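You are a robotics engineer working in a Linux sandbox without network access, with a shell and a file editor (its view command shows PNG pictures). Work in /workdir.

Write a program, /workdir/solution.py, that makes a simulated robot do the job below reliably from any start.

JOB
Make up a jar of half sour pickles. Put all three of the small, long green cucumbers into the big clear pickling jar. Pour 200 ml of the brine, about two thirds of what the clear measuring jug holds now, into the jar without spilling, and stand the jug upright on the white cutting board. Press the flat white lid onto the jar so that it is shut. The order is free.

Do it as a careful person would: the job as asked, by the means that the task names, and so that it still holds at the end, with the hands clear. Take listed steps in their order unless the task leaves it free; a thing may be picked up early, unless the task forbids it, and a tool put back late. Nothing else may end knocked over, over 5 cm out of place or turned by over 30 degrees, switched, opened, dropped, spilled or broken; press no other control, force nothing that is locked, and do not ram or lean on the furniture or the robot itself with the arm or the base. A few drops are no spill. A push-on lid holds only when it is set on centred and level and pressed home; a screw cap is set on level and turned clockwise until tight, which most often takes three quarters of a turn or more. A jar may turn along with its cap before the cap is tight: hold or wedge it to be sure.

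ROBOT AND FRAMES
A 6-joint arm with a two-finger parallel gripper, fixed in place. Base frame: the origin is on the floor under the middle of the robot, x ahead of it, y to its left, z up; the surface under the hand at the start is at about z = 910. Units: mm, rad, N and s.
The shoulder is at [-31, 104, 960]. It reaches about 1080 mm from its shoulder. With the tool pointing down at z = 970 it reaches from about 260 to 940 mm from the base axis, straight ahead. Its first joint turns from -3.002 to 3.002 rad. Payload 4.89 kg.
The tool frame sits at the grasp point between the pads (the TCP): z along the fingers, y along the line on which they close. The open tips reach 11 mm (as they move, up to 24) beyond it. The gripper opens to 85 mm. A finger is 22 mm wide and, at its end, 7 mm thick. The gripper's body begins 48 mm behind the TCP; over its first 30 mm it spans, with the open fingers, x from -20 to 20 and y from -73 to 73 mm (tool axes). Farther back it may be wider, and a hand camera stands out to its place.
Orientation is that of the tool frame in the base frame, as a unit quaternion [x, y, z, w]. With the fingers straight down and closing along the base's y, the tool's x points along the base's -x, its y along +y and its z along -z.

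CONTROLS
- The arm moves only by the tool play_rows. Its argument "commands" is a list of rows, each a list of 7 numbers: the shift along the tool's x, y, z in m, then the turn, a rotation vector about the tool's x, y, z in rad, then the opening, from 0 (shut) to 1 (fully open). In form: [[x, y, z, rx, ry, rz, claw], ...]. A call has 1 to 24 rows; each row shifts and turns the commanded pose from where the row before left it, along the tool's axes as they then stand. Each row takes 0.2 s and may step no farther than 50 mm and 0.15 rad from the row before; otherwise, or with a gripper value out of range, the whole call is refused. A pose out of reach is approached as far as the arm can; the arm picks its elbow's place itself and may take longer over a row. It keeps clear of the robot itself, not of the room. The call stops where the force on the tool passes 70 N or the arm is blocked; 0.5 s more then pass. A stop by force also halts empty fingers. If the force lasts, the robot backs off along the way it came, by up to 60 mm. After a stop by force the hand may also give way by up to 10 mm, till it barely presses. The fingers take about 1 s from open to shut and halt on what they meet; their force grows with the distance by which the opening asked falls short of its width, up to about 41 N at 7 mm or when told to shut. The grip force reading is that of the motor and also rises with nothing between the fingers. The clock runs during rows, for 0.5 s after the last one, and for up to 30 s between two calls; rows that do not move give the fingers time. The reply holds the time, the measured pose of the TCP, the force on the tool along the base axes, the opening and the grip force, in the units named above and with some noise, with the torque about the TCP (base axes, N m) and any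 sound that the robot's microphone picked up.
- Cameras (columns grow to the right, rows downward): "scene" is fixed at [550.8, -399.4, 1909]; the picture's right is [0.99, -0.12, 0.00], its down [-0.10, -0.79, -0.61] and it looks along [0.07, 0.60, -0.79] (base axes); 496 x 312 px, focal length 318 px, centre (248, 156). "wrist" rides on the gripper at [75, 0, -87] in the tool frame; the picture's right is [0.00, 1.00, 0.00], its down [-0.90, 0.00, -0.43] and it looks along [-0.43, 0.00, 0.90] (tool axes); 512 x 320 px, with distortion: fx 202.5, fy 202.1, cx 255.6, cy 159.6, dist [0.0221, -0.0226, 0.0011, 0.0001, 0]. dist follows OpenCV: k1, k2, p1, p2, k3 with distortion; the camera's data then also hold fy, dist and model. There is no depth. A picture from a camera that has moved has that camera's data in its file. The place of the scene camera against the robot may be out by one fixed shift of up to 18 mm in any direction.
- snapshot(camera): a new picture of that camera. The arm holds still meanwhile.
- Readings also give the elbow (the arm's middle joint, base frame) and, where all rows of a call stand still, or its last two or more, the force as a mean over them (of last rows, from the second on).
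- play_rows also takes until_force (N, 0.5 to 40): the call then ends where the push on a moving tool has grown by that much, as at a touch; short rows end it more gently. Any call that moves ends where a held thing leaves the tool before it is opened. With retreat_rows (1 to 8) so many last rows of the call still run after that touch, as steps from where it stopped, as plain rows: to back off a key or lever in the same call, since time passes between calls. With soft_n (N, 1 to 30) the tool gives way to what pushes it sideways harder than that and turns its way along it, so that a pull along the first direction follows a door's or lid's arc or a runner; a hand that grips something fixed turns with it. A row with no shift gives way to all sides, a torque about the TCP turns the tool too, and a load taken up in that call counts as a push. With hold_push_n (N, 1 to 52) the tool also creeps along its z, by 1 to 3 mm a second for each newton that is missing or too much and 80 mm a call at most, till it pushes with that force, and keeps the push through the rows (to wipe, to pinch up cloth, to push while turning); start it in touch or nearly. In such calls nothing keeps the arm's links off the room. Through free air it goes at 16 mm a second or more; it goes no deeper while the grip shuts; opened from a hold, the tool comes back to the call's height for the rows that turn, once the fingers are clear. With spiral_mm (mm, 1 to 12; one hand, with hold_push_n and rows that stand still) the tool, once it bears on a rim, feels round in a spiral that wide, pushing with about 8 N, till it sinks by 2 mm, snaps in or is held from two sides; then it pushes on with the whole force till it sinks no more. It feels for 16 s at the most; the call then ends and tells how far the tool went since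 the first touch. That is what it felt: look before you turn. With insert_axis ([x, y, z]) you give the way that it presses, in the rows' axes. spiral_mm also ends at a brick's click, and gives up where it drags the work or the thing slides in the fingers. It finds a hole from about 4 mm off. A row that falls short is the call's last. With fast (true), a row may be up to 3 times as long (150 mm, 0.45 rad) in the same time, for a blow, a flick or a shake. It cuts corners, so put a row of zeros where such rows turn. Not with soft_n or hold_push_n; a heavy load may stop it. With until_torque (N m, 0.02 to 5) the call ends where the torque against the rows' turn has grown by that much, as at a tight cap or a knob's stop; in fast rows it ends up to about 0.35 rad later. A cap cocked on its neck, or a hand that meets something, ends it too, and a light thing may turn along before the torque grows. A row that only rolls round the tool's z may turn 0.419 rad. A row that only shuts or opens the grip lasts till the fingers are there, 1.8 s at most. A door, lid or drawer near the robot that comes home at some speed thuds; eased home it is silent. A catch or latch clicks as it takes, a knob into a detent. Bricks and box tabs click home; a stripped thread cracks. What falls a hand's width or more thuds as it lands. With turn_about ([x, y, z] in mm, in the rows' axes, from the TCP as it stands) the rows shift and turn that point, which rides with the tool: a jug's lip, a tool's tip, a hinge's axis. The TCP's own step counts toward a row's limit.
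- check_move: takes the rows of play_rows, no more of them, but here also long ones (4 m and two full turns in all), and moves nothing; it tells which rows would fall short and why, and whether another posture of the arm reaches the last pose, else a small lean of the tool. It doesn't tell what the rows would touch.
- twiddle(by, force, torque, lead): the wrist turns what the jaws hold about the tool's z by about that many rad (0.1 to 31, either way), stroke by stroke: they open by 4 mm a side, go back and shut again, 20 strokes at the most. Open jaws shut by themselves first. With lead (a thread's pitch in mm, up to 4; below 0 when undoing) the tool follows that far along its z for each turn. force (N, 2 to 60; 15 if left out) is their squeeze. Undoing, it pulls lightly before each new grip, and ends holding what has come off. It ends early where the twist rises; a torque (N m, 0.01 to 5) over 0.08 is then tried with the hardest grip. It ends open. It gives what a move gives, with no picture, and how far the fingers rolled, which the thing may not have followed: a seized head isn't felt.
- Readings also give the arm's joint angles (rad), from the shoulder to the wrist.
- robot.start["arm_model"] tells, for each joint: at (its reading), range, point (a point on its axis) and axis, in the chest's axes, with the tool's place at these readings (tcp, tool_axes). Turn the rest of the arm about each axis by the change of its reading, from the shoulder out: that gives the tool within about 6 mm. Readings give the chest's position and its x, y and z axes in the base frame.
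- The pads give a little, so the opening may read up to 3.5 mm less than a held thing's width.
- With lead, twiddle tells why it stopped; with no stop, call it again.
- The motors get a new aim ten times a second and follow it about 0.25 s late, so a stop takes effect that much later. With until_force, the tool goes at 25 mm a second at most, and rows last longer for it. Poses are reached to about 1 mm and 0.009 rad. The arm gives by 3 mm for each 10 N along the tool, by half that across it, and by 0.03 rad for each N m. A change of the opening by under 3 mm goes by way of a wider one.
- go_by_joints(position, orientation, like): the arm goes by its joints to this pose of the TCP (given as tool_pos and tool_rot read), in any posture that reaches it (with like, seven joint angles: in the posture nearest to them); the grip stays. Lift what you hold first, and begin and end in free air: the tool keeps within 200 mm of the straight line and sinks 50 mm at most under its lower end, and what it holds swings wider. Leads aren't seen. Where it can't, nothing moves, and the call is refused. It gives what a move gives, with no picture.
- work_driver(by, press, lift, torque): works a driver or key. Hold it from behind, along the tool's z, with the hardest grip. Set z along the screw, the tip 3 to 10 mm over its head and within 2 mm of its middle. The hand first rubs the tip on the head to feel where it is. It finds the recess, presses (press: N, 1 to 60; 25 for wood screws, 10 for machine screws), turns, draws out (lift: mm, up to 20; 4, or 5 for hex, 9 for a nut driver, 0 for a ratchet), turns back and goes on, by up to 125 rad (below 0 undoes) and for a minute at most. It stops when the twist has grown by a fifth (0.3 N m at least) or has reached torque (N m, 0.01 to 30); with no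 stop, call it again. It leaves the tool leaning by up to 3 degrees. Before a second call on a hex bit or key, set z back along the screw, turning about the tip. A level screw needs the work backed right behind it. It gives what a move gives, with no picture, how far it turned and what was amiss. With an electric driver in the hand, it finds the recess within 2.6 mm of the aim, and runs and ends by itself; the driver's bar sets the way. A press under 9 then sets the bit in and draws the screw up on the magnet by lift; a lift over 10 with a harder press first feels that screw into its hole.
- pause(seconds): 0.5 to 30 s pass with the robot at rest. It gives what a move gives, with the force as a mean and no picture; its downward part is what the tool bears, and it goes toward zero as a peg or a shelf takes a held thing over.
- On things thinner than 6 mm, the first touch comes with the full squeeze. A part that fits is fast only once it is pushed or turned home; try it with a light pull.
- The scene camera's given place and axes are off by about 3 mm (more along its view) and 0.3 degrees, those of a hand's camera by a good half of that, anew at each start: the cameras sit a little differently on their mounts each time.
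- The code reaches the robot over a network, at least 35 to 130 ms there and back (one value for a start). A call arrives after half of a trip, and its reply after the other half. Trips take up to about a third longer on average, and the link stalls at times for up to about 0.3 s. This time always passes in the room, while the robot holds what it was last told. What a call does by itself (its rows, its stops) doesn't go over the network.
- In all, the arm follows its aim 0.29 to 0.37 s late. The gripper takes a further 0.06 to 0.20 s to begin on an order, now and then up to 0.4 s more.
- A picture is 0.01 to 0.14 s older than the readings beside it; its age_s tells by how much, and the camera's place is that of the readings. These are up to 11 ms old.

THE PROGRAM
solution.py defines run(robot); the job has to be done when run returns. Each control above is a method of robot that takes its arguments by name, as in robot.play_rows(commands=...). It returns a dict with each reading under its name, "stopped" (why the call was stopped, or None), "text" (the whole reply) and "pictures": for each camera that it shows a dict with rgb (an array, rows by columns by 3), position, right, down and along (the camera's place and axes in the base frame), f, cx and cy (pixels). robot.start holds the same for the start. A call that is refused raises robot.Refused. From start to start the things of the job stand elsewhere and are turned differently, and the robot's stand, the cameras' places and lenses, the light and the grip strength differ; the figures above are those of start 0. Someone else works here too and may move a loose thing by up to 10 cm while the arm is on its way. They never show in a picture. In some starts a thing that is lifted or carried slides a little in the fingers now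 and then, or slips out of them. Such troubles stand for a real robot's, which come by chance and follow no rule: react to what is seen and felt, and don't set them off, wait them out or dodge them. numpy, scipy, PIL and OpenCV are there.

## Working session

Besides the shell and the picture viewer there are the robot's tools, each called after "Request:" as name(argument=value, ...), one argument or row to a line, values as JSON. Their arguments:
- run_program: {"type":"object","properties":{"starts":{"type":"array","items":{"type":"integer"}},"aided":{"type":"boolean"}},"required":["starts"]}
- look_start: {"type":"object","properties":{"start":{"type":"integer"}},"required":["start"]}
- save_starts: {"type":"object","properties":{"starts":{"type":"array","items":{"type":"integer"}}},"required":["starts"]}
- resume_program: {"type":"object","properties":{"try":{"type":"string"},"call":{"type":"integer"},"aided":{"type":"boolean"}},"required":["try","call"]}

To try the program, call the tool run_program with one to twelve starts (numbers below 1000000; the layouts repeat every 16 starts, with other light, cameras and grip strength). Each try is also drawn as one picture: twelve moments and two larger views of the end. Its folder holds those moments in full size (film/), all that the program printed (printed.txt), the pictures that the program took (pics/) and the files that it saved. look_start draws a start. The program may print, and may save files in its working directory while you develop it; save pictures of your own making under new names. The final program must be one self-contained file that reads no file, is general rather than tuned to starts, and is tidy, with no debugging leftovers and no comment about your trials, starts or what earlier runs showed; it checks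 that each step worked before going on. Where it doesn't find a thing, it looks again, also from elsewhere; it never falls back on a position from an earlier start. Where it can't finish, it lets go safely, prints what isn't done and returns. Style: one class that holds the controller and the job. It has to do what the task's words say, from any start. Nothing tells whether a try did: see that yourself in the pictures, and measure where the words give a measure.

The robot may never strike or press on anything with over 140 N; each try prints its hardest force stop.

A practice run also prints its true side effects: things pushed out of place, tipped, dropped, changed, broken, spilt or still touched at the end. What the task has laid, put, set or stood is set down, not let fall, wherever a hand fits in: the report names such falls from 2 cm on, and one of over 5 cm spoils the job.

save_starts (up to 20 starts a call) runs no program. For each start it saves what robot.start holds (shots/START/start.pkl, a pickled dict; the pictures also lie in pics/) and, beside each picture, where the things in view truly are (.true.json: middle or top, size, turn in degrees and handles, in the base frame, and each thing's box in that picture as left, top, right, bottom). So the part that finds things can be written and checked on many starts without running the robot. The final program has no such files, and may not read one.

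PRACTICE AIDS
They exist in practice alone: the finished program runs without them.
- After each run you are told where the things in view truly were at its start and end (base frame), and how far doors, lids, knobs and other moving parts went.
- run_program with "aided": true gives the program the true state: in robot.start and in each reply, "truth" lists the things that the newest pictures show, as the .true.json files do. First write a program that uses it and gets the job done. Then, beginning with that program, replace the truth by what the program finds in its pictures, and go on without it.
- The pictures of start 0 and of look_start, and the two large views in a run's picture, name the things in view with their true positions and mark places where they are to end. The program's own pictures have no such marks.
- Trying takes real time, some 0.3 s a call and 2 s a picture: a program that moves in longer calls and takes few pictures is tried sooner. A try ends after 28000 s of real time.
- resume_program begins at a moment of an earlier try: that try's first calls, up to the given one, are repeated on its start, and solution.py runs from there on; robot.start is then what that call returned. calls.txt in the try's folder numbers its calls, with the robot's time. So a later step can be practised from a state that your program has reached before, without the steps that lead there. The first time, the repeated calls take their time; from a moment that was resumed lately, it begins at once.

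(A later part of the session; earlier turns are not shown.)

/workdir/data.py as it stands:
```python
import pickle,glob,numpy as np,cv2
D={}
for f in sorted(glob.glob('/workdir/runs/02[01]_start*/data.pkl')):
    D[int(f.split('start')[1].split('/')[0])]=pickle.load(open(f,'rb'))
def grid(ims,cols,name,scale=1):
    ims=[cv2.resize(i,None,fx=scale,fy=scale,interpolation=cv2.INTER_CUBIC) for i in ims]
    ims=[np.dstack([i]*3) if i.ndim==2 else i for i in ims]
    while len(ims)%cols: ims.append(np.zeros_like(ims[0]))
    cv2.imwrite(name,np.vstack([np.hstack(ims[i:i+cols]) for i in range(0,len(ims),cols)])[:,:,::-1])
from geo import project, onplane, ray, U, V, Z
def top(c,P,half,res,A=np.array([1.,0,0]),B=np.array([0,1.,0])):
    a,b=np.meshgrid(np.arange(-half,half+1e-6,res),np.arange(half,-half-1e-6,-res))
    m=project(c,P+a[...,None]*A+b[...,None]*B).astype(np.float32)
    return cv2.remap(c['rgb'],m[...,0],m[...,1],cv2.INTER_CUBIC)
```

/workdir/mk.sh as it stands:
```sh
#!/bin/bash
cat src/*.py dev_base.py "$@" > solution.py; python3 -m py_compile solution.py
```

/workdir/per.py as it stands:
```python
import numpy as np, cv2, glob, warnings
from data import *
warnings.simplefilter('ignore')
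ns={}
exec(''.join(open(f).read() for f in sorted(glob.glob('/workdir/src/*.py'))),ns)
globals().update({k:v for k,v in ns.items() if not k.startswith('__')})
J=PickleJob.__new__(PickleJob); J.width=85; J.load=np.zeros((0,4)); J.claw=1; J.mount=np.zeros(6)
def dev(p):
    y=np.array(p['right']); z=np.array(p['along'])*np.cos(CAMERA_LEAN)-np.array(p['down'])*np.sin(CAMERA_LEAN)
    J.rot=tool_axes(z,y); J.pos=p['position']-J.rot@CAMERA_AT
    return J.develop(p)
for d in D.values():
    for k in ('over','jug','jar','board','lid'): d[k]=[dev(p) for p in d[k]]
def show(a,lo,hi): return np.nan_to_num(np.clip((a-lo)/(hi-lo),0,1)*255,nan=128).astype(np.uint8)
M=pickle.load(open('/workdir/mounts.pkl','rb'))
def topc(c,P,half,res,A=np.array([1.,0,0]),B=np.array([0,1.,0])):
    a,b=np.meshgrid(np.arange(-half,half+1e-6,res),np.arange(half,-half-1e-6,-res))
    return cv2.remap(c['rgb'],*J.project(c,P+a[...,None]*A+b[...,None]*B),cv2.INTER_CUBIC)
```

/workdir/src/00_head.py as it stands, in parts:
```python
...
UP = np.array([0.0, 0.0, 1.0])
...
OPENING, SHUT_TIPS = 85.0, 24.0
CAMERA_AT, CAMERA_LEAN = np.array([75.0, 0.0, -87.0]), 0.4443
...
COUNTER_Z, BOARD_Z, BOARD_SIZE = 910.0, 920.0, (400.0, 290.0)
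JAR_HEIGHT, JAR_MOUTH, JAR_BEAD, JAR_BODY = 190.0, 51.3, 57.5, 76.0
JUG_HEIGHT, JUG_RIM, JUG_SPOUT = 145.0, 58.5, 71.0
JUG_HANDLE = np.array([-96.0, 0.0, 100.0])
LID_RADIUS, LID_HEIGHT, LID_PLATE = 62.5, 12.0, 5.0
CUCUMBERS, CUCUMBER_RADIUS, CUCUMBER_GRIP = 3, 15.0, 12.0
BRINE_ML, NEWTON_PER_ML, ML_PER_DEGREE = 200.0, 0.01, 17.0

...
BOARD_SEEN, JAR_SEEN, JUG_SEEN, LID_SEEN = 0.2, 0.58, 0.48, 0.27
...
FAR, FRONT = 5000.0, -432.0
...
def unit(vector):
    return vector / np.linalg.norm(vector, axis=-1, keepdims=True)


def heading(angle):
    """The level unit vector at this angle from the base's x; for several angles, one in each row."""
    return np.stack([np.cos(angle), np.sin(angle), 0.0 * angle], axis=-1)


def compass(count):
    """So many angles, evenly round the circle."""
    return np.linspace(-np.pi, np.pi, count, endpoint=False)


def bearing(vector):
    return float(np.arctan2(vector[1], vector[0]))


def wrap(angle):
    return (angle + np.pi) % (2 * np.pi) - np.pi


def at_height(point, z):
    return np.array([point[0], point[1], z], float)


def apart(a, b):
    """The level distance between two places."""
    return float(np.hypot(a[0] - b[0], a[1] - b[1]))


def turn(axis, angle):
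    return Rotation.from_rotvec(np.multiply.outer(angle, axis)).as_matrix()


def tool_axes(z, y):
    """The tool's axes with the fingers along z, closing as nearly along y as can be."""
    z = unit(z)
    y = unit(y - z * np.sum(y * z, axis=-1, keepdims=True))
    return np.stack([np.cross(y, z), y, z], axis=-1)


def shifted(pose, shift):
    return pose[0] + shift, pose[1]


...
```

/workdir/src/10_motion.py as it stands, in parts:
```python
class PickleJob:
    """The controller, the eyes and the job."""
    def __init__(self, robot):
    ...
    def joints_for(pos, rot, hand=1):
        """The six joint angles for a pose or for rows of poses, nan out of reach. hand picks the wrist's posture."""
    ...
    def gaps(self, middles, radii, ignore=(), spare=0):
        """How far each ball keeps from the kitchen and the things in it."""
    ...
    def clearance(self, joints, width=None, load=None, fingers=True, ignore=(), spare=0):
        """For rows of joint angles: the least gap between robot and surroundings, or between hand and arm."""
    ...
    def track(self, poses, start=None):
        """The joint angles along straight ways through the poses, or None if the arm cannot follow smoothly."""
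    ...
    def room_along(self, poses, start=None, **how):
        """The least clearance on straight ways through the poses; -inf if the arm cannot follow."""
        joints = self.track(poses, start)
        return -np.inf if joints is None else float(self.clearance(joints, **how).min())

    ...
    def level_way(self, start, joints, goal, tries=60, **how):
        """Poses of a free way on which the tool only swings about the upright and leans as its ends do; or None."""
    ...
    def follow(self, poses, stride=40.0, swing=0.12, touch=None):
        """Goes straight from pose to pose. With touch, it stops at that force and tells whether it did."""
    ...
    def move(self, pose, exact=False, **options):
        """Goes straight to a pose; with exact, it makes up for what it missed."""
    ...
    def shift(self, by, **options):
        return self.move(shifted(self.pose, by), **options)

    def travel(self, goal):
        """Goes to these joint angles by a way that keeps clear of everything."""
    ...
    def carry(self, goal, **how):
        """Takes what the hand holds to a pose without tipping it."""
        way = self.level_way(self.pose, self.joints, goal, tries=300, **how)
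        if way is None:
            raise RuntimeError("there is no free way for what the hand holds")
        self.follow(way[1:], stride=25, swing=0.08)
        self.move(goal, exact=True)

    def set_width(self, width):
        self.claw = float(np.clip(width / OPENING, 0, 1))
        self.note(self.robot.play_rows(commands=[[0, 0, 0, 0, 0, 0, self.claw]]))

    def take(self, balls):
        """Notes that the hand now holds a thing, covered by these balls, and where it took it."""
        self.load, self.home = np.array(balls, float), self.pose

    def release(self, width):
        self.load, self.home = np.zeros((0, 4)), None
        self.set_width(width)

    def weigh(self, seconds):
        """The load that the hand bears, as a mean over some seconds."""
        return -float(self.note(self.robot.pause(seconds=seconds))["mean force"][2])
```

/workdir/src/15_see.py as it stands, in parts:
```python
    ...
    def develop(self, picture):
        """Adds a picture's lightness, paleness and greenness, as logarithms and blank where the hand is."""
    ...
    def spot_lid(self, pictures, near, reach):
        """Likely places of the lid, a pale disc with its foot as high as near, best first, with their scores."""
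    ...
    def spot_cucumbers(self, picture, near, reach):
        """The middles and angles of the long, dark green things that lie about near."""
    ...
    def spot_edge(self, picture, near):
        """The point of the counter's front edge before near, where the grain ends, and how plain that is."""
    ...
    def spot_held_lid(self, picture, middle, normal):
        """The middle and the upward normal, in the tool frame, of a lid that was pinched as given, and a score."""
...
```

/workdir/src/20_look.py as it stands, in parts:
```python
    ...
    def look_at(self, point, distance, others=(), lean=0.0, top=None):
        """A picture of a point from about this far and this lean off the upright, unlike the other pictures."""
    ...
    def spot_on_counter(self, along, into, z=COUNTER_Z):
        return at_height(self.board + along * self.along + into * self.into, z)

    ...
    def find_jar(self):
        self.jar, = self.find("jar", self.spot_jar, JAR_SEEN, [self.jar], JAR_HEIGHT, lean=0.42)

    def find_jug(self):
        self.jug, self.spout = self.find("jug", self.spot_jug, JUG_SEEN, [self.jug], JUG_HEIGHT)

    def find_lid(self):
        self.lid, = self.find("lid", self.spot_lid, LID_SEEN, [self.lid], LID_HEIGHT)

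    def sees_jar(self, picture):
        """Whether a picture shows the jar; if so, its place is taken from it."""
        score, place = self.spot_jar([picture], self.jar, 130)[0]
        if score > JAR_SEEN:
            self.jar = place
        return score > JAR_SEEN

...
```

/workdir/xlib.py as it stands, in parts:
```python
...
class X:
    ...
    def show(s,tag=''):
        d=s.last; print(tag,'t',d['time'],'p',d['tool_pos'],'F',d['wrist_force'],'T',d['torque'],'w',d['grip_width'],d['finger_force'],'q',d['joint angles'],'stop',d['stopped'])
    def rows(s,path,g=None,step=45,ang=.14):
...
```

```bash
cd /workdir && sed -i 's/200.0, 0.01, 17.0/200.0, 0.01, 15.0/' src/00_head.py && cat > src/30_cucumbers.py <<'E'

    # ------------------------------------------------------------------ the cucumbers

    def find_cucumbers(self):
        """The cucumbers outside the jar: on the board, or else wherever one has rolled to."""
        self.set_width(OPENING)
        for along, into in ((0, 0), (-90, -40), (130, 20), (380, -30), (100, -270), (400, -280), (650, -120)):
            point = self.spot_on_counter(along, into, BOARD_Z)
            self.cucumbers = [(middle, angle) for middle, angle in self.spot_cucumbers(self.look_at(point, 380), point, 300)
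                              if apart(middle, self.jar) > LID_RADIUS and (middle - self.board) @ self.into < 215]
            if self.cucumbers:
                break
        return self.cucumbers

    def cucumber_grip(self, middle, angle):
        """The clearance and the pose for taking a cucumber, with the tool leaning along it if there is room."""
        grips = []
        for lean, end in itertools.product((0.6, 0.3, 0.0, -0.3, -0.5), (heading(angle), -heading(angle))):
            z = end * np.sin(lean) - UP * np.cos(lean)
            grip = middle - 14 * z, tool_axes(z, np.cross(z, end))
            room = self.room_along([shifted(grip, -80 * z), grip, shifted(grip, 70 * UP)], width=50)
            grips.append((min(room, 8) + 4 * lean - 0.1 * np.abs(self.joints_for(*grip) - self.joints).max(), room, grip))
        return max(grips, key=lambda grip: np.nan_to_num(grip[0], nan=-np.inf))[1:]

    def fetch_cucumber(self):
        """Takes the cucumber that lies most freely, squeezing no harder than it bears."""
        lying, choices = self.cucumbers, []
        for k, cucumber in enumerate(lying):
            self.cucumbers = lying[:k] + lying[k + 1:]
            choices.append((*self.cucumber_grip(*cucumber), cucumber, self.cucumbers))
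        room, grip, (middle, angle), self.cucumbers = max(choices, key=lambda choice: choice[0])
        if room < -3:
            raise RuntimeError("there is no room to take a cucumber")
        self.set_width(50)
        self.travel(self.joints_for(*shifted(grip, -80 * grip[1][:, 2])))
        seen = self.spot_cucumbers(self.picture(), middle, 20)
        if not seen:
            raise RuntimeError("the cucumber is no longer where it was")
        swing = turn(UP, wrap(2 * (seen[0][1] - angle)) / 2)
        grip = seen[0][0] + swing @ (grip[0] - middle), swing @ grip[1]
        self.move(shifted(grip, -40 * grip[1][:, 2]), exact=True)
        if self.move(grip, stride=6, touch=4) and np.linalg.norm(self.pos - grip[0]) > 6:
            raise RuntimeError("the fingers met something above the cucumber")
        asked = 37.0
        while self.reply["finger_force"] < CUCUMBER_GRIP - 2.5 or asked == 37:
            asked -= np.clip((CUCUMBER_GRIP - self.reply["finger_force"]) / 4.5, 0.8, 3.1)
            self.set_width(asked)
            if asked < 16:
                raise RuntimeError("the fingers found no cucumber")
        length = grip[1].T @ heading(seen[0][1])
        self.take([[*(14 * UP + offset * length), CUCUMBER_RADIUS + 2] for offset in (-32, 0, 32)])
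        self.shift(70 * UP, stride=15)

    def drop_pose(self):
        """The pose in the jar's mouth at which to let a cucumber go, chosen so that the camera sees the jar on the way."""
        choices = []
        for lean, side in itertools.product((0.15, 0.3, 0.45, 0.6), heading(compass(16))):
            z = -side * np.sin(lean) - UP * np.cos(lean)
            pose = self.jar + (JAR_HEIGHT - 40 + 44 * lean) * UP - 14 * z, tool_axes(z, np.cross(z, side))
            above = shifted(pose, 100 * UP)
            if self.room_along([above, pose], ignore=("jar",)) > 20:
                choices.append((abs(lean - 0.3) + 0.1 * np.linalg.norm(self.joints_for(*above) - self.joints), pose))
        if not choices:
            raise RuntimeError("the jar's mouth is out of reach")
        return min(choices, key=lambda choice: choice[0])[1]

    def drop_cucumber(self):
        """Lets the cucumber go as deep in the jar's mouth as the hand fits."""
        for _ in range(4):
            pose, aimed_at = self.drop_pose(), self.jar
            self.travel(self.joints_for(*shifted(pose, 100 * UP)))
            if not self.sees_jar(self.picture()):
                self.find_jar()
            elif apart(self.jar, aimed_at) < 12:
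                break
        else:
            raise RuntimeError("the jar is not plainly seen")
        pose = shifted(pose, self.jar - aimed_at)
        self.move(shifted(pose, 85 * UP), exact=True)
        if self.move(pose, stride=6, touch=2.5):
            self.shift(6 * UP)
        if self.pos[2] > pose[0][2] + 22 or not self.holding():
            self.move(shifted(pose, 100 * UP))
            raise RuntimeError("the cucumber did not go into the jar's mouth")
        self.release(self.width + 9)
        self.weigh(1)
        self.move(shifted(pose, 100 * UP), stride=15)
        self.inside += 1

    def put_in_cucumbers(self):
        while self.inside < CUCUMBERS and self.find_cucumbers():
            self.fetch_cucumber()
            self.drop_cucumber()
        self.cucumbers = []
E
cat > src/40_jug.py <<'E'

    # ------------------------------------------------------------------ the jug

    @staticmethod
    def jug_grips():
        """Poses, in the jug's own frame (x to the spout), that pinch the handle from the side."""
        for pitch, side, camera in itertools.product((0.45, 0.3, 0.55), (1, -1), (-1, 1)):
            z = np.array([0, side * np.cos(pitch), -np.sin(pitch)])
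            yield JUG_HANDLE - 10 * z, tool_axes(z, np.cross(z, camera * UP))

    @staticmethod
    def jug_balls(grip):
        """Balls in the tool frame that cover the jug."""
        balls = [[0, 0, 72, 56], [56, 0, 130, 17], [-85, 0, 42, 17]]
        balls += [[*(radius * side[:2]), z, 25] for radius, z in ((29, 25), (38, 122)) for side in heading(compass(7))]
        balls = np.array(balls, float)
        return np.column_stack([(balls[:, :3] - grip[0]) @ grip[1], balls[:, 3]])

    @staticmethod
    def holding_jug(grip, place, spout):
        """The tool's pose for the jug upright at this place."""
        return place + turn(UP, spout) @ grip[0], turn(UP, spout) @ grip[1]

    def pouring(self, grip, spout, degrees):
        """The tool's pose for the jug tipped this far, its lip as close over the jar's mouth as its body allows."""
        lip = self.jar + UP * (JAR_HEIGHT + np.interp(degrees, (0, 30, 55, 65, 75), (170, 115, 50, 30, 22)))
        lip -= heading(spout) * np.interp(degrees, (0, 30, 55, 65), (60, 45, 25, 15))
        axes = turn(UP, spout) @ turn(np.array([0, 1, 0]), np.radians(degrees))
        return lip + axes @ (grip[0] - [JUG_SPOUT, 0, JUG_HEIGHT]), axes @ grip[1]

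    def pouring_side(self, grip, start, joints):
        """The spout's angle for a pour that the arm can make and get to from start, or None."""
        how = {"width": 10, "load": self.jug_balls(grip)}
        now, choices = bearing(start[1] @ grip[1][0]), []
        for spout in compass(30):
            poses = [self.pouring(grip, spout, degrees) for degrees in (0, 30, 55, 65, 82)]
            along = self.track(poses)
            room = -np.inf if along is None else self.clearance(along, ignore=("jar", "jug"), **how).min()
            if room > 15 and np.abs(np.sin(along[:, 4])).min() > 0.25:
                choices.append((abs(wrap(spout - now)) - min(room, 50) / 30, spout, poses[0]))
        for _, spout, pose in sorted(choices, key=lambda choice: choice[0])[:6]:
            if self.level_way(start, joints, pose, tries=25, ignore=("jug",), **how):
                return spout
        return None

    def standing_place(self, grip, start, joints):
        """A place well within the board and the spout's angle for it, that the arm can get to from start; or None."""
        how = {"width": 28, "ignore": ("jug",)}
        now, choices = bearing(start[1] @ grip[1][0]), []
        for along, into, spout in itertools.product((-10, -70, 50), (-20, -55, 30), compass(18)):
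            place = self.spot_on_counter(along, into, BOARD_Z)
            pose = self.holding_jug(grip, place, spout)
            away = shifted(pose, -90 * pose[1][:, 2])
            if self.room_along([shifted(pose, 60 * UP), pose, away], **how) > 12:
                choices.append((abs(wrap(spout - now)) + apart(place, self.board) / 60, place, spout, pose))
        for _, place, spout, pose in sorted(choices, key=lambda choice: choice[0])[:10]:
            if self.level_way(start, joints, shifted(pose, 60 * UP), tries=15, load=self.jug_balls(grip), **how):
                return place, spout
        return None

    def workable_grip(self, place, spout):
        """A grip by which the jug can be taken from this place, poured and stood on the board; or None."""
        choices = []
        for rank, grip in enumerate(self.jug_grips()):
            pose = self.holding_jug(grip, place, spout)
            lifted = shifted(pose, 45 * UP)
            room = self.room_along([shifted(pose, -80 * pose[1][:, 2]), pose, lifted], width=28, ignore=("jug",))
            if room > 10:
                choices.append((rank // 4 * 15 - min(room, 40), grip, lifted))
        for _, grip, start in sorted(choices, key=lambda choice: choice[0]):
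            side = self.pouring_side(grip, start, self.joints_for(*start))
            if side is not None:
                upright = self.pouring(grip, side, 0)
                if self.standing_place(grip, upright, self.joints_for(*upright)):
                    return grip
        return None

    def fetch_jug(self):
        """Takes the jug by its handle and lifts it. Returns the grip."""
        self.set_width(OPENING)
        self.find_jug()
        grip = self.workable_grip(self.jug, self.spout)
        if grip is None:
            raise RuntimeError("the jug's handle cannot be taken")
        pose = self.holding_jug(grip, self.jug, self.spout)
        before = shifted(pose, -80 * pose[1][:, 2])
        self.set_width(28)
        self.travel(self.joints_for(*before))
        self.picture()
        self.move(shifted(pose, -45 * pose[1][:, 2]), exact=True)
        if self.move(pose, stride=4, touch=2) and np.linalg.norm(self.pos - pose[0]) > 7:
            raise RuntimeError("the fingers met something before the jug's handle")
        self.set_width(0)
        if not 7 < self.width < 16:
            raise RuntimeError("the fingers found no handle")
        self.take(self.jug_balls(grip))
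        self.shift(45 * UP, stride=6)
        self.lifted_from, self.jug = self.jug, None
        return grip

    def glance_at_jar(self, grip):
        """Makes sure where the jar is, by a look with the jug in the hand and only slightly tipped."""
        rim, choices = self.jar + JAR_HEIGHT * UP, []
        for side, aside, nod, lean in itertools.product(compass(18), (-0.4, 0, 0.4), (0, 0.25), (0.75, 0.9)):
            eye = rim + 300 * (UP * np.cos(lean) - heading(side) * np.sin(lean))
            rot = turn(UP, side + aside - bearing(grip[1][:, 2])) @ grip[1]
            rot = turn(heading(side + aside + np.pi / 2), nod) @ rot
            sight = (rim - eye) @ rot @ turn(np.array([0, 1, 0]), -CAMERA_LEAN)
            pose = eye - rot @ CAMERA_AT, rot
            joints = self.joints_for(*pose)
            if -0.05 < sight[0] / sight[2] < 0.5 and np.isfinite(joints).all() and self.clearance(joints)[0] > 25:
                choices.append((np.linalg.norm(joints - self.joints) + 3 * nod + lean, pose))
        for _, pose in sorted(choices, key=lambda choice: choice[0])[:8]:
            if self.level_way(self.pose, self.joints, pose, tries=25):
                self.carry(pose)
                if self.sees_jar(self.picture()):
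                    return
        raise RuntimeError("the jar is not plainly seen")

    def pour(self, grip):
        """Tips the jug over the jar little by little, till it is lighter by the brine that is wanted."""
        if self.full_weight is None:
            self.full_weight = self.weigh(30)
        self.glance_at_jar(grip)
        spout = self.pouring_side(grip, self.pose, self.joints)
        if spout is None:
            raise RuntimeError("there is no room to pour")
        self.carry(self.pouring(grip, spout, 0))
        degrees = 54.0
        try:
            self.follow([self.pouring(grip, spout, step) for step in (30, degrees)], stride=10, swing=0.04)
            while self.poured < BRINE_ML - 6:
                degrees += np.clip(0.75 * (BRINE_ML - self.poured) / ML_PER_DEGREE, 0.5, 4)
                if degrees > 88 or not self.holding():
                    raise RuntimeError("the brine does not run")
                self.move(self.pouring(grip, spout, degrees), swing=0.006)
                self.weigh(1.5)
                seconds = 3 if self.poured < 70 else 8 if self.poured < 125 else 20
                self.poured = (self.full_weight - self.weigh(seconds)) / NEWTON_PER_ML
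        finally:
            self.follow([self.pouring(grip, spout, step) for step in (55, 30, 0) if step < degrees], stride=10, swing=0.04)

    def stand_jug(self, grip):
        """Sets the jug down on the board, and looks whether it stands there."""
        found = self.standing_place(grip, self.pose, self.joints)
        if found is None:
            raise RuntimeError("there is no way to the board with the jug")
        pose = self.holding_jug(grip, *found)
        self.carry(shifted(pose, 60 * UP))
        self.move(shifted(pose, 35 * UP), stride=10)
        self.move(shifted(pose, -6 * UP), stride=2, touch=5)
        self.release(28)
        self.jug, self.spout = found
        self.shift(-90 * self.rot[:, 2], stride=8)
        self.set_width(OPENING)
        self.find_jug()
        if apart(self.jug, found[0]) > 30:
            raise RuntimeError("the jug does not stand where it was set down")

    def pour_and_stand_jug(self):
        grip = self.fetch_jug()
        if self.poured < BRINE_ML - 10:
            self.pour(grip)
        self.stand_jug(grip)
E
cat > src/50_lid.py <<'E'

    # ------------------------------------------------------------------ the lid

    def find_edge(self):
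        """The point of the counter's front edge before the lid."""
        pictures = []
        for _ in range(3):
            near = self.spot_on_counter((self.lid - self.board) @ self.along, FRONT + 40)
            pictures.append(self.look_at(near, 260, pictures))
            edge, plain = self.spot_edge(pictures[-1], near)
            if plain > 0.35:
                return edge
        raise RuntimeError("the counter's edge is not to be seen")

    def slide_lid(self, edge):
        """Pushes the lid with both fingers till it juts out over the counter's edge."""
        choices = []
        for slant, side in itertools.product((0, -0.3, 0.3, -0.6, 0.6), (1, -1)):
            way = turn(UP, slant) @ -self.into
            goal = self.lid + way * ((self.lid - edge) @ self.into - 15) / np.cos(slant)
            rot = tool_axes(-UP, side * np.cross(UP, way))
            behind = self.lid - 80 * way + 19 * UP, rot
            poses = [shifted(behind, 70 * UP), behind, (goal - 62.8 * way + 19 * UP, rot)]
            swept = self.gaps(np.linspace(self.lid, goal, 12) + 65 * UP, LID_RADIUS, ignore=("lid",)).min()
            if swept > 0 and self.room_along(poses, width=70, ignore=("lid",)) > 2:
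                choices.append((abs(slant) + 0.05 * np.linalg.norm(self.joints_for(*poses[0]) - self.joints), way, poses))
        if not choices:
            raise RuntimeError("there is no room to push the lid")
        _, way, (above, behind, end) = min(choices, key=lambda choice: choice[0])
        self.set_width(70)
        self.travel(self.joints_for(*above))
        if apart(self.spot_lid([self.picture()], self.lid, 120)[0][1], self.lid) < 6:
            self.move(shifted(behind, 25 * UP), exact=True)
            if not self.move(behind, stride=5, touch=3):
                self.move(end, stride=5, touch=6)
                self.lid = at_height(self.pos + 62.8 * way, COUNTER_Z)
            self.shift(-8 * way)
            self.shift(70 * UP)

    @staticmethod
    def lid_balls(middle):
        """Balls in the tool frame that cover a lid held between the fingers."""
        return [[*(middle + 50 * np.array([np.cos(angle), 0, np.sin(angle)])), 14] for angle in compass(10)]

    def hooking(self, side, middle, normal, ahead, above):
        """The tool's pose for the lid leaning down to the jar's far side, its far end so much ahead and above."""
        forward = unit(np.array([0, 0, 1]) - normal * normal[2])
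        lid_axes = np.column_stack([forward, np.cross(normal, forward), normal])
        rot = turn(UP, side) @ turn(np.array([0, 1, 0]), 0.22) @ lid_axes.T
        far = middle + JAR_BEAD * forward + (LID_HEIGHT / 2 - LID_PLATE + 2) * normal
        return self.jar + (JAR_HEIGHT + above) * UP + (JAR_BEAD + ahead) * heading(side) - rot @ far, rot

    def hooking_side(self, middle, normal, start, joints):
        """The angle along which the lid can be brought to the jar from start, or None."""
        how = {"width": 18, "load": np.array(self.lid_balls(middle))}
        for side in sorted(compass(30), key=lambda side: abs(wrap(side - bearing(self.jar) + 0.1))):
            poses = [self.hooking(side, middle, normal, *step) for step in ((-70, 130), (8, 25), (8, 0), (-80, 0))]
            for hand in (1, -1):
                along = self.track(poses, self.joints_for(*poses[0], hand))
                if along is None or np.abs(np.sin(along[:, 4])).min() < 0.3:
                    continue
                if self.clearance(along, ignore=("jar", "lid"), **how).min() > 20:
                    way = self.level_way(start, joints, poses[0], tries=12, ignore=("lid",), **how)
                    if way and np.abs(self.track(way, joints)[-1] - along[0]).max() < 0.1:
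                        return side
        return None

    def fetch_lid(self):
        """Pinches the lid where it juts out over the edge, and lifts it. Returns its middle and normal in the hand."""
        self.set_width(OPENING)
        self.find_lid()
        edge = self.find_edge()
        for _ in range(4):
            if (self.lid - edge) @ self.into < 21:
                break
            self.slide_lid(edge)
            self.find_lid()
        else:
            raise RuntimeError("the lid does not come to the counter's edge")
        middle = np.array([0, 0, LID_RADIUS - 1])
        for slant, up in itertools.product((0.35, 0.2, 0.0, -0.2, -0.35, 0.5), (1, -1)):
            way = turn(UP, slant) @ self.into
            rot = tool_axes(way, up * UP)
            pose = self.lid + LID_HEIGHT / 2 * UP - rot @ middle, rot
            poses = [shifted(pose, -60 * way), pose, shifted(pose, 12 * UP), shifted(pose, 110 * UP + 50 * self.into)]
            along = self.track(poses)
            if along is not None and self.clearance(along, width=36, fingers=False, ignore=("lid",)).min() > 3:
                if self.hooking_side(middle, up * np.array([0, 1, 0]), poses[-1], along[-1]) is not None:
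                    break
        else:
            raise RuntimeError("there is no room to take the lid")
        self.set_width(36)
        self.travel(along[0])
        self.move(shifted(pose, -40 * way), exact=True)
        self.picture()
        if self.move(pose, stride=5, touch=3):
            raise RuntimeError("the fingers met something before the lid")
        self.set_width(0)
        if not 9 < self.width < 15:
            raise RuntimeError("the fingers found no lid")
        self.take(self.lid_balls(middle))
        self.follow(poses[2:], stride=10)
        return middle, up * np.array([0.0, 1.0, 0.0])

    def set_lid_on(self, pinched, upward):
        """Hooks the lid's far side over the jar's rim, draws it back till it is centred, and lets it down."""
        middle, normal = pinched, upward
        for _ in range(4):
            side, aimed_at = self.hooking_side(middle, normal, self.pose, self.joints), self.jar
            if side is None:
                raise RuntimeError("there is no way to the jar with the lid")
            self.carry(self.hooking(side, middle, normal, -70, 130), ignore=("lid",))
            picture = self.picture()
            middle, normal, _ = self.spot_held_lid(picture, pinched, upward)
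            if not self.sees_jar(picture):
                raise RuntimeError("the jar is not plainly seen")
            if apart(self.jar, aimed_at) < 15:
                break
        self.move(self.hooking(side, middle, normal, 8, 40), exact=True, stride=15, swing=0.06)
        middle, normal, _ = self.spot_held_lid(self.picture(), pinched, upward)
        self.move(self.hooking(side, middle, normal, 8, 18), exact=True, stride=10)
        touched = self.move(self.hooking(side, middle, normal, 8, -12), stride=2, touch=2)
        if not touched or not self.holding():
            self.shift(50 * UP)
            raise RuntimeError("the lid did not meet the jar's rim")
        self.shift(1.5 * UP)
        self.shift(-16 * heading(side), stride=1, touch=2)
        self.release(18)
        self.lid = self.jar + (JAR_HEIGHT + LID_PLATE - LID_HEIGHT) * UP
        self.shift(-42 * heading(side), stride=3)
        self.shift(-38 * heading(side) + 10 * UP)
        self.shift(110 * UP)

    def fingertips_at(self, point, way=None):
        """The pose of the shut fingers, as upright as the reach allows, with their tips at a point."""
        for lean, swing in itertools.product((0.0, 0.2, 0.4, 0.6), (0, -0.5, 0.5, -1, 1)):
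            side = heading(bearing(point) + swing)
            z = side * np.sin(lean) - UP * np.cos(lean)
            for y in [np.cross(UP, side)] if way is None else [way, -way]:
                pose = point - SHUT_TIPS * z, tool_axes(z, y)
                if self.room_along([shifted(pose, 70 * UP), shifted(pose, -15 * UP)], width=0, ignore=("jar", "lid")) > 20:
                    return pose
        raise RuntimeError("the lid on the jar is out of reach")

    def centre_lid(self):
        """Nudges a lid that lies askew on the jar to the middle, where it drops over the rim."""
        way = unit(at_height(self.jar - self.lid, 0))
        rim = self.jar + (JAR_HEIGHT - 4) * UP
        pose = self.fingertips_at(rim - way * (LID_RADIUS + 7), way)
        outside = shifted(pose, -way * (apart(self.jar, self.lid) + 15))
        self.set_width(0)
        self.travel(self.joints_for(*shifted(outside, 70 * UP)))
        self.move(shifted(outside, 30 * UP), exact=True)
        if not self.move(outside, stride=4, touch=2):
            self.move(shifted(pose, 2 * way), stride=1.5, touch=2.5)
            self.shift(-10 * way)
        self.shift(70 * UP)

    def press_lid(self):
        """Presses on the lid's middle. Tells whether it snapped shut or was seen to be home."""
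        pose = self.fingertips_at(self.lid + LID_HEIGHT * UP)
        self.set_width(0)
        self.travel(self.joints_for(*shifted(pose, 70 * UP)))
        if apart(self.spot_lid([self.picture()], self.lid, 120)[0][1], self.lid) > 8:
            return False
        self.move(shifted(pose, 22 * UP), exact=True)
        shut = False
        if self.move(shifted(pose, -8 * UP), stride=2, touch=2):
            for force in (25, 40):
                self.note(self.robot.play_rows(commands=[[0.0] * 7] * 10, hold_push_n=force,
                                               insert_axis=(-self.rot[2]).tolist()))
                shut = "snap" in self.reply["text"]
                if shut:
                    break
        self.move(shifted(pose, 70 * UP), stride=15)
        return shut

    def close_jar(self):
        if self.lid[2] < self.jar[2] + JAR_HEIGHT / 2:
            self.set_width(OPENING)
            self.find_jar()
            self.set_lid_on(*self.fetch_lid())
        for _ in range(5):
            self.set_width(OPENING)
            score, place = self.spot_lid([self.look_at(self.lid + LID_HEIGHT * UP, 240)], self.lid, 130)[0]
            if score < LID_SEEN:
                self.lid = at_height(self.lid, COUNTER_Z)
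                raise RuntimeError("the lid is not on the jar")
            self.lid = place
            if 4 < apart(self.lid, self.jar) < 40:
                self.centre_lid()
            elif self.press_lid():
                return
        raise RuntimeError("the lid does not snap shut")
E
cat > src/60_job.py <<'E'

    # ------------------------------------------------------------------ the job

    def holding(self):
        return self.home is not None and self.width > 5 and self.reply["finger_force"] > 3

    def let_go(self):
        """Puts back what the hand holds, or else sets it down where it is, and draws the hand away."""
        self.weigh(1.5)
        if self.holding():
            try:
                self.carry(shifted(self.home, 45 * UP), ignore=("lid",))
            except RuntimeError as trouble:
                print(f"Cannot put it back: {trouble}")
            self.follow([(at_height(self.pos, self.home[0][2] - 5), self.rot)], stride=4, touch=4)
        self.release(min(self.width + 18, 50))
        for away in (-70 * self.rot[:, 2], 70 * UP):
            along = self.track([self.pose, shifted(self.pose, away)], self.joints)
            if along is not None and np.diff(self.clearance(along[[0, -1]])) > 0:
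                self.follow([shifted(self.pose, away)], stride=8, touch=6)
                break

    def attempt(self, step, tries):
        """Does a step; after a trouble it lets go and begins the step again. Tells whether it was done."""
        for _ in range(tries):
            try:
                step()
                return True
            except (RuntimeError, self.robot.Refused) as trouble:
                print(f"Trouble: {trouble}")
            try:
                self.let_go()
            except (RuntimeError, self.robot.Refused) as trouble:
                print(f"Trouble in letting go: {trouble}")
        return False

    def run(self):
        steps = [("finding the things", self.get_bearings, 2),
                 ("putting the cucumbers into the jar", self.put_in_cucumbers, 8),
                 ("pouring the brine and standing the jug on the board", self.pour_and_stand_jug, 4),
                 ("pressing the lid onto the jar", self.close_jar, 5)]
        for k, (_, step, tries) in enumerate(steps):
            if not self.attempt(step, tries):
                print("Not done: " + "; ".join(name for name, _, _ in steps[k:]))
                return
        print(f"Done: {self.inside} cucumbers and {self.poured:.0f} ml of brine are in the jar, and it is shut.")
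E
cat > dev_base.py <<'E'


import functools, pickle
np.set_printoptions(suppress=True, precision=2, linewidth=200)
def brief(v):
    if isinstance(v,(list,tuple)): return [brief(x) for x in v][:3]
    if isinstance(v,np.ndarray): return v.round(2 if np.abs(v).max()<7 else 1).tolist() if v.size<7 else '..'
    if isinstance(v,float): return round(float(v),2)
    if isinstance(v,dict): return 'pic'
    return v
class Dev(PickleJob):
    truth=[]; depth=0; npic=0
    def note(self, reply):
        super().note(reply)
        ex=[l for l in reply['text'].split('\n') if 'heard' in l or (l.startswith('stopped') )]
        if ex: print('   '*self.depth,'*',reply['time'],brief(self.pos),reply['wrist_force'],reply['torque'],self.width,reply['finger_force'],[e[:70] for e in ex])
        return reply
    def picture(self):
        self.note(self.robot.pause(seconds=0.6)); d=self.robot.snapshot(camera="wrist"); self.truth=d.get('truth') or []
        self.pics=getattr(self,'pics',[]); self.pics.append((dict(d['pictures']['wrist']),self.pos,self.rot,self.width,self.mount,self.truth,self.stack[-1] if self.stack else ''))
        tr={t['name'].split()[-1]:t for t in self.truth if 'centre' in t}
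        print('   '*self.depth,'pic',len(self.pics)-1,' '.join(f"{n}{tr[n]['centre']}y{tr[n]['yaw']}t{tr[n]['tilt']}" for n in ('jar','jug','lid') if n in tr).replace('.0','').replace(' ',''))
        return self.develop(d['pictures']['wrist'])
Dev.stack=[]
def logged(name):
    f=getattr(PickleJob,name)
    @functools.wraps(f)
    def g(self,*a,**k):
        self.stack.append(name); self.depth+=1
        try: r=f(self,*a,**k)
        finally: self.depth-=1; self.stack.pop()
        extra={'calibrate':lambda:brief(self.mount*[1,1,1,1e3,1e3,1e3]),'set_width':lambda:(a,self.width,self.reply['finger_force']),'weigh':lambda:(a,self.reply['torque'],self.width,self.reply['finger_force'],round(self.poured))}.get(name,lambda:'')()
        print('   '*self.depth,self.reply['time'],name,brief(r) if r is not None else '',extra,flush=True); return r
    setattr(Dev,name,g)
for n in 'calibrate spot_board spot_jar spot_jug spot_lid spot_cucumbers spot_edge spot_held_lid get_bearings fetch_cucumber drop_cucumber fetch_jug glance_at_jar pour stand_jug slide_lid fetch_lid set_lid_on centre_lid press_lid let_go weigh pouring_side standing_place hooking_side carry'.split(): logged(n)
E
cat > full.py <<'E'
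def run(robot):
    s=Dev(robot)
    try: s.run()
    finally: pickle.dump(s.pics,open('pics.pkl','wb'))
E
./mk.sh full.py
cat > mock.py <<'E'
"""Offline check of the plans on given or random layouts."""
from per import *
import sys,time
def job(board,jar,jug,spout,lid):
    s=PickleJob.__new__(PickleJob)
    class R: start={'tool_pos':[400,300,1300],'tool_rot':[0,1,0,0],'joint angles':[.6,0,0,1.3,1.3,1.57,.6],'grip_width':85}
    s.__init__(R); s.board=board+20*U-2*V; s.along=U; s.into=V; s.jar,s.jug,s.spout,s.lid=jar,jug,spout,lid; s.unsure=False
    return s
if __name__=='__main__':
  for k,d in D.items():
    t=d['t0']; s=job(t['board'],t['jar'],t['jug'],t['spout'],t['lid']); t0=time.time()
    g=s.workable_grip(s.jug,s.spout)
    print(k,None if g is None else (g[1][:,2].round(2),g[1][2,0].round(2)),round(time.time()-t0,1),end=' ')
    s.drop_pose()
    cs=[(np.array(c['centre']),np.radians(c['yaw'])) for c in t['cuc']]
    for i,c in enumerate(cs):
        s.cucumbers=cs[:i]+cs[i+1:]; r,p=s.cucumber_grip(*c); print((round(r),float(p[1][2,0].round(2))),end=' ')
    print(flush=True)
E
python3 mock.py
```

```text
16 (array([ 0.  ,  0.9 , -0.43]), np.float64(-0.9)) 0.4 (21, 0.3) (15, 0.0) (20, 0.3) 
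17 None 0.0 (21, 0.3) (20, 0.3) (20, 0.3) 
18 (array([ 0.  , -0.9 , -0.43]), np.float64(-0.9)) 0.5 (21, 0.3) (19, 0.56) (7, 0.3) 
19 (array([ 0.  ,  0.9 , -0.43]), np.float64(-0.9)) 1.0 (21, 0.0) (20, 0.3) (19, 0.56) 
20 None 0.0 (21, 0.0) (19, 0.56) 
21 (array([ 0.  ,  0.9 , -0.43]), np.float64(-0.9)) 0.7 (21, 0.0) (19, 0.56) (20, 0.0) 
22 None 0.0 (21, 0.0) (20, 0.0) (19, 0.56) 
23 (array([ 0.  ,  0.9 , -0.43]), np.float64(-0.9)) 0.8 (17, 0.3) (14, 0.56) (19, 0.56) 
24 (array([ 0.  , -0.9 , -0.43]), np.float64(-0.9)) 0.7 (10, 0.0) (19, 0.56) (19, 0.56) 
25 (array([ 0.  ,  0.9 , -0.43]), np.float64(-0.9)) 0.8 (21, 0.3) (19, 0.56) (19, 0.56) 
26 None 0.0 (21, 0.0) (19, 0.56) (19, 0.3) 
27 (array([ 0.  ,  0.9 , -0.43]), np.float64(-0.9)) 0.8 (21, 0.3) (19, 0.56) (19, 0.56) 
28 (array([ 0.  ,  0.9 , -0.43]), np.float64(-0.9)) 0.8 (21, 0.3) (19, 0.56) 
29 (array([ 0.  ,  0.9 , -0.43]), np.float64(-0.9)) 0.8 (21, 0.0) (20, 0.3) (19, 0.56) 
30 (array([ 0.  , -0.9 , -0.43]), np.float64(-0.9)) 0.7 (21, 0.0) (19, 0.56) (19, 0.56) 
31 (array([ 0.  ,  0.9 , -0.43]), np.float64(-0.9)) 0.8 (21, 0.3) (19, 0.56) (19, 0.56) 
```

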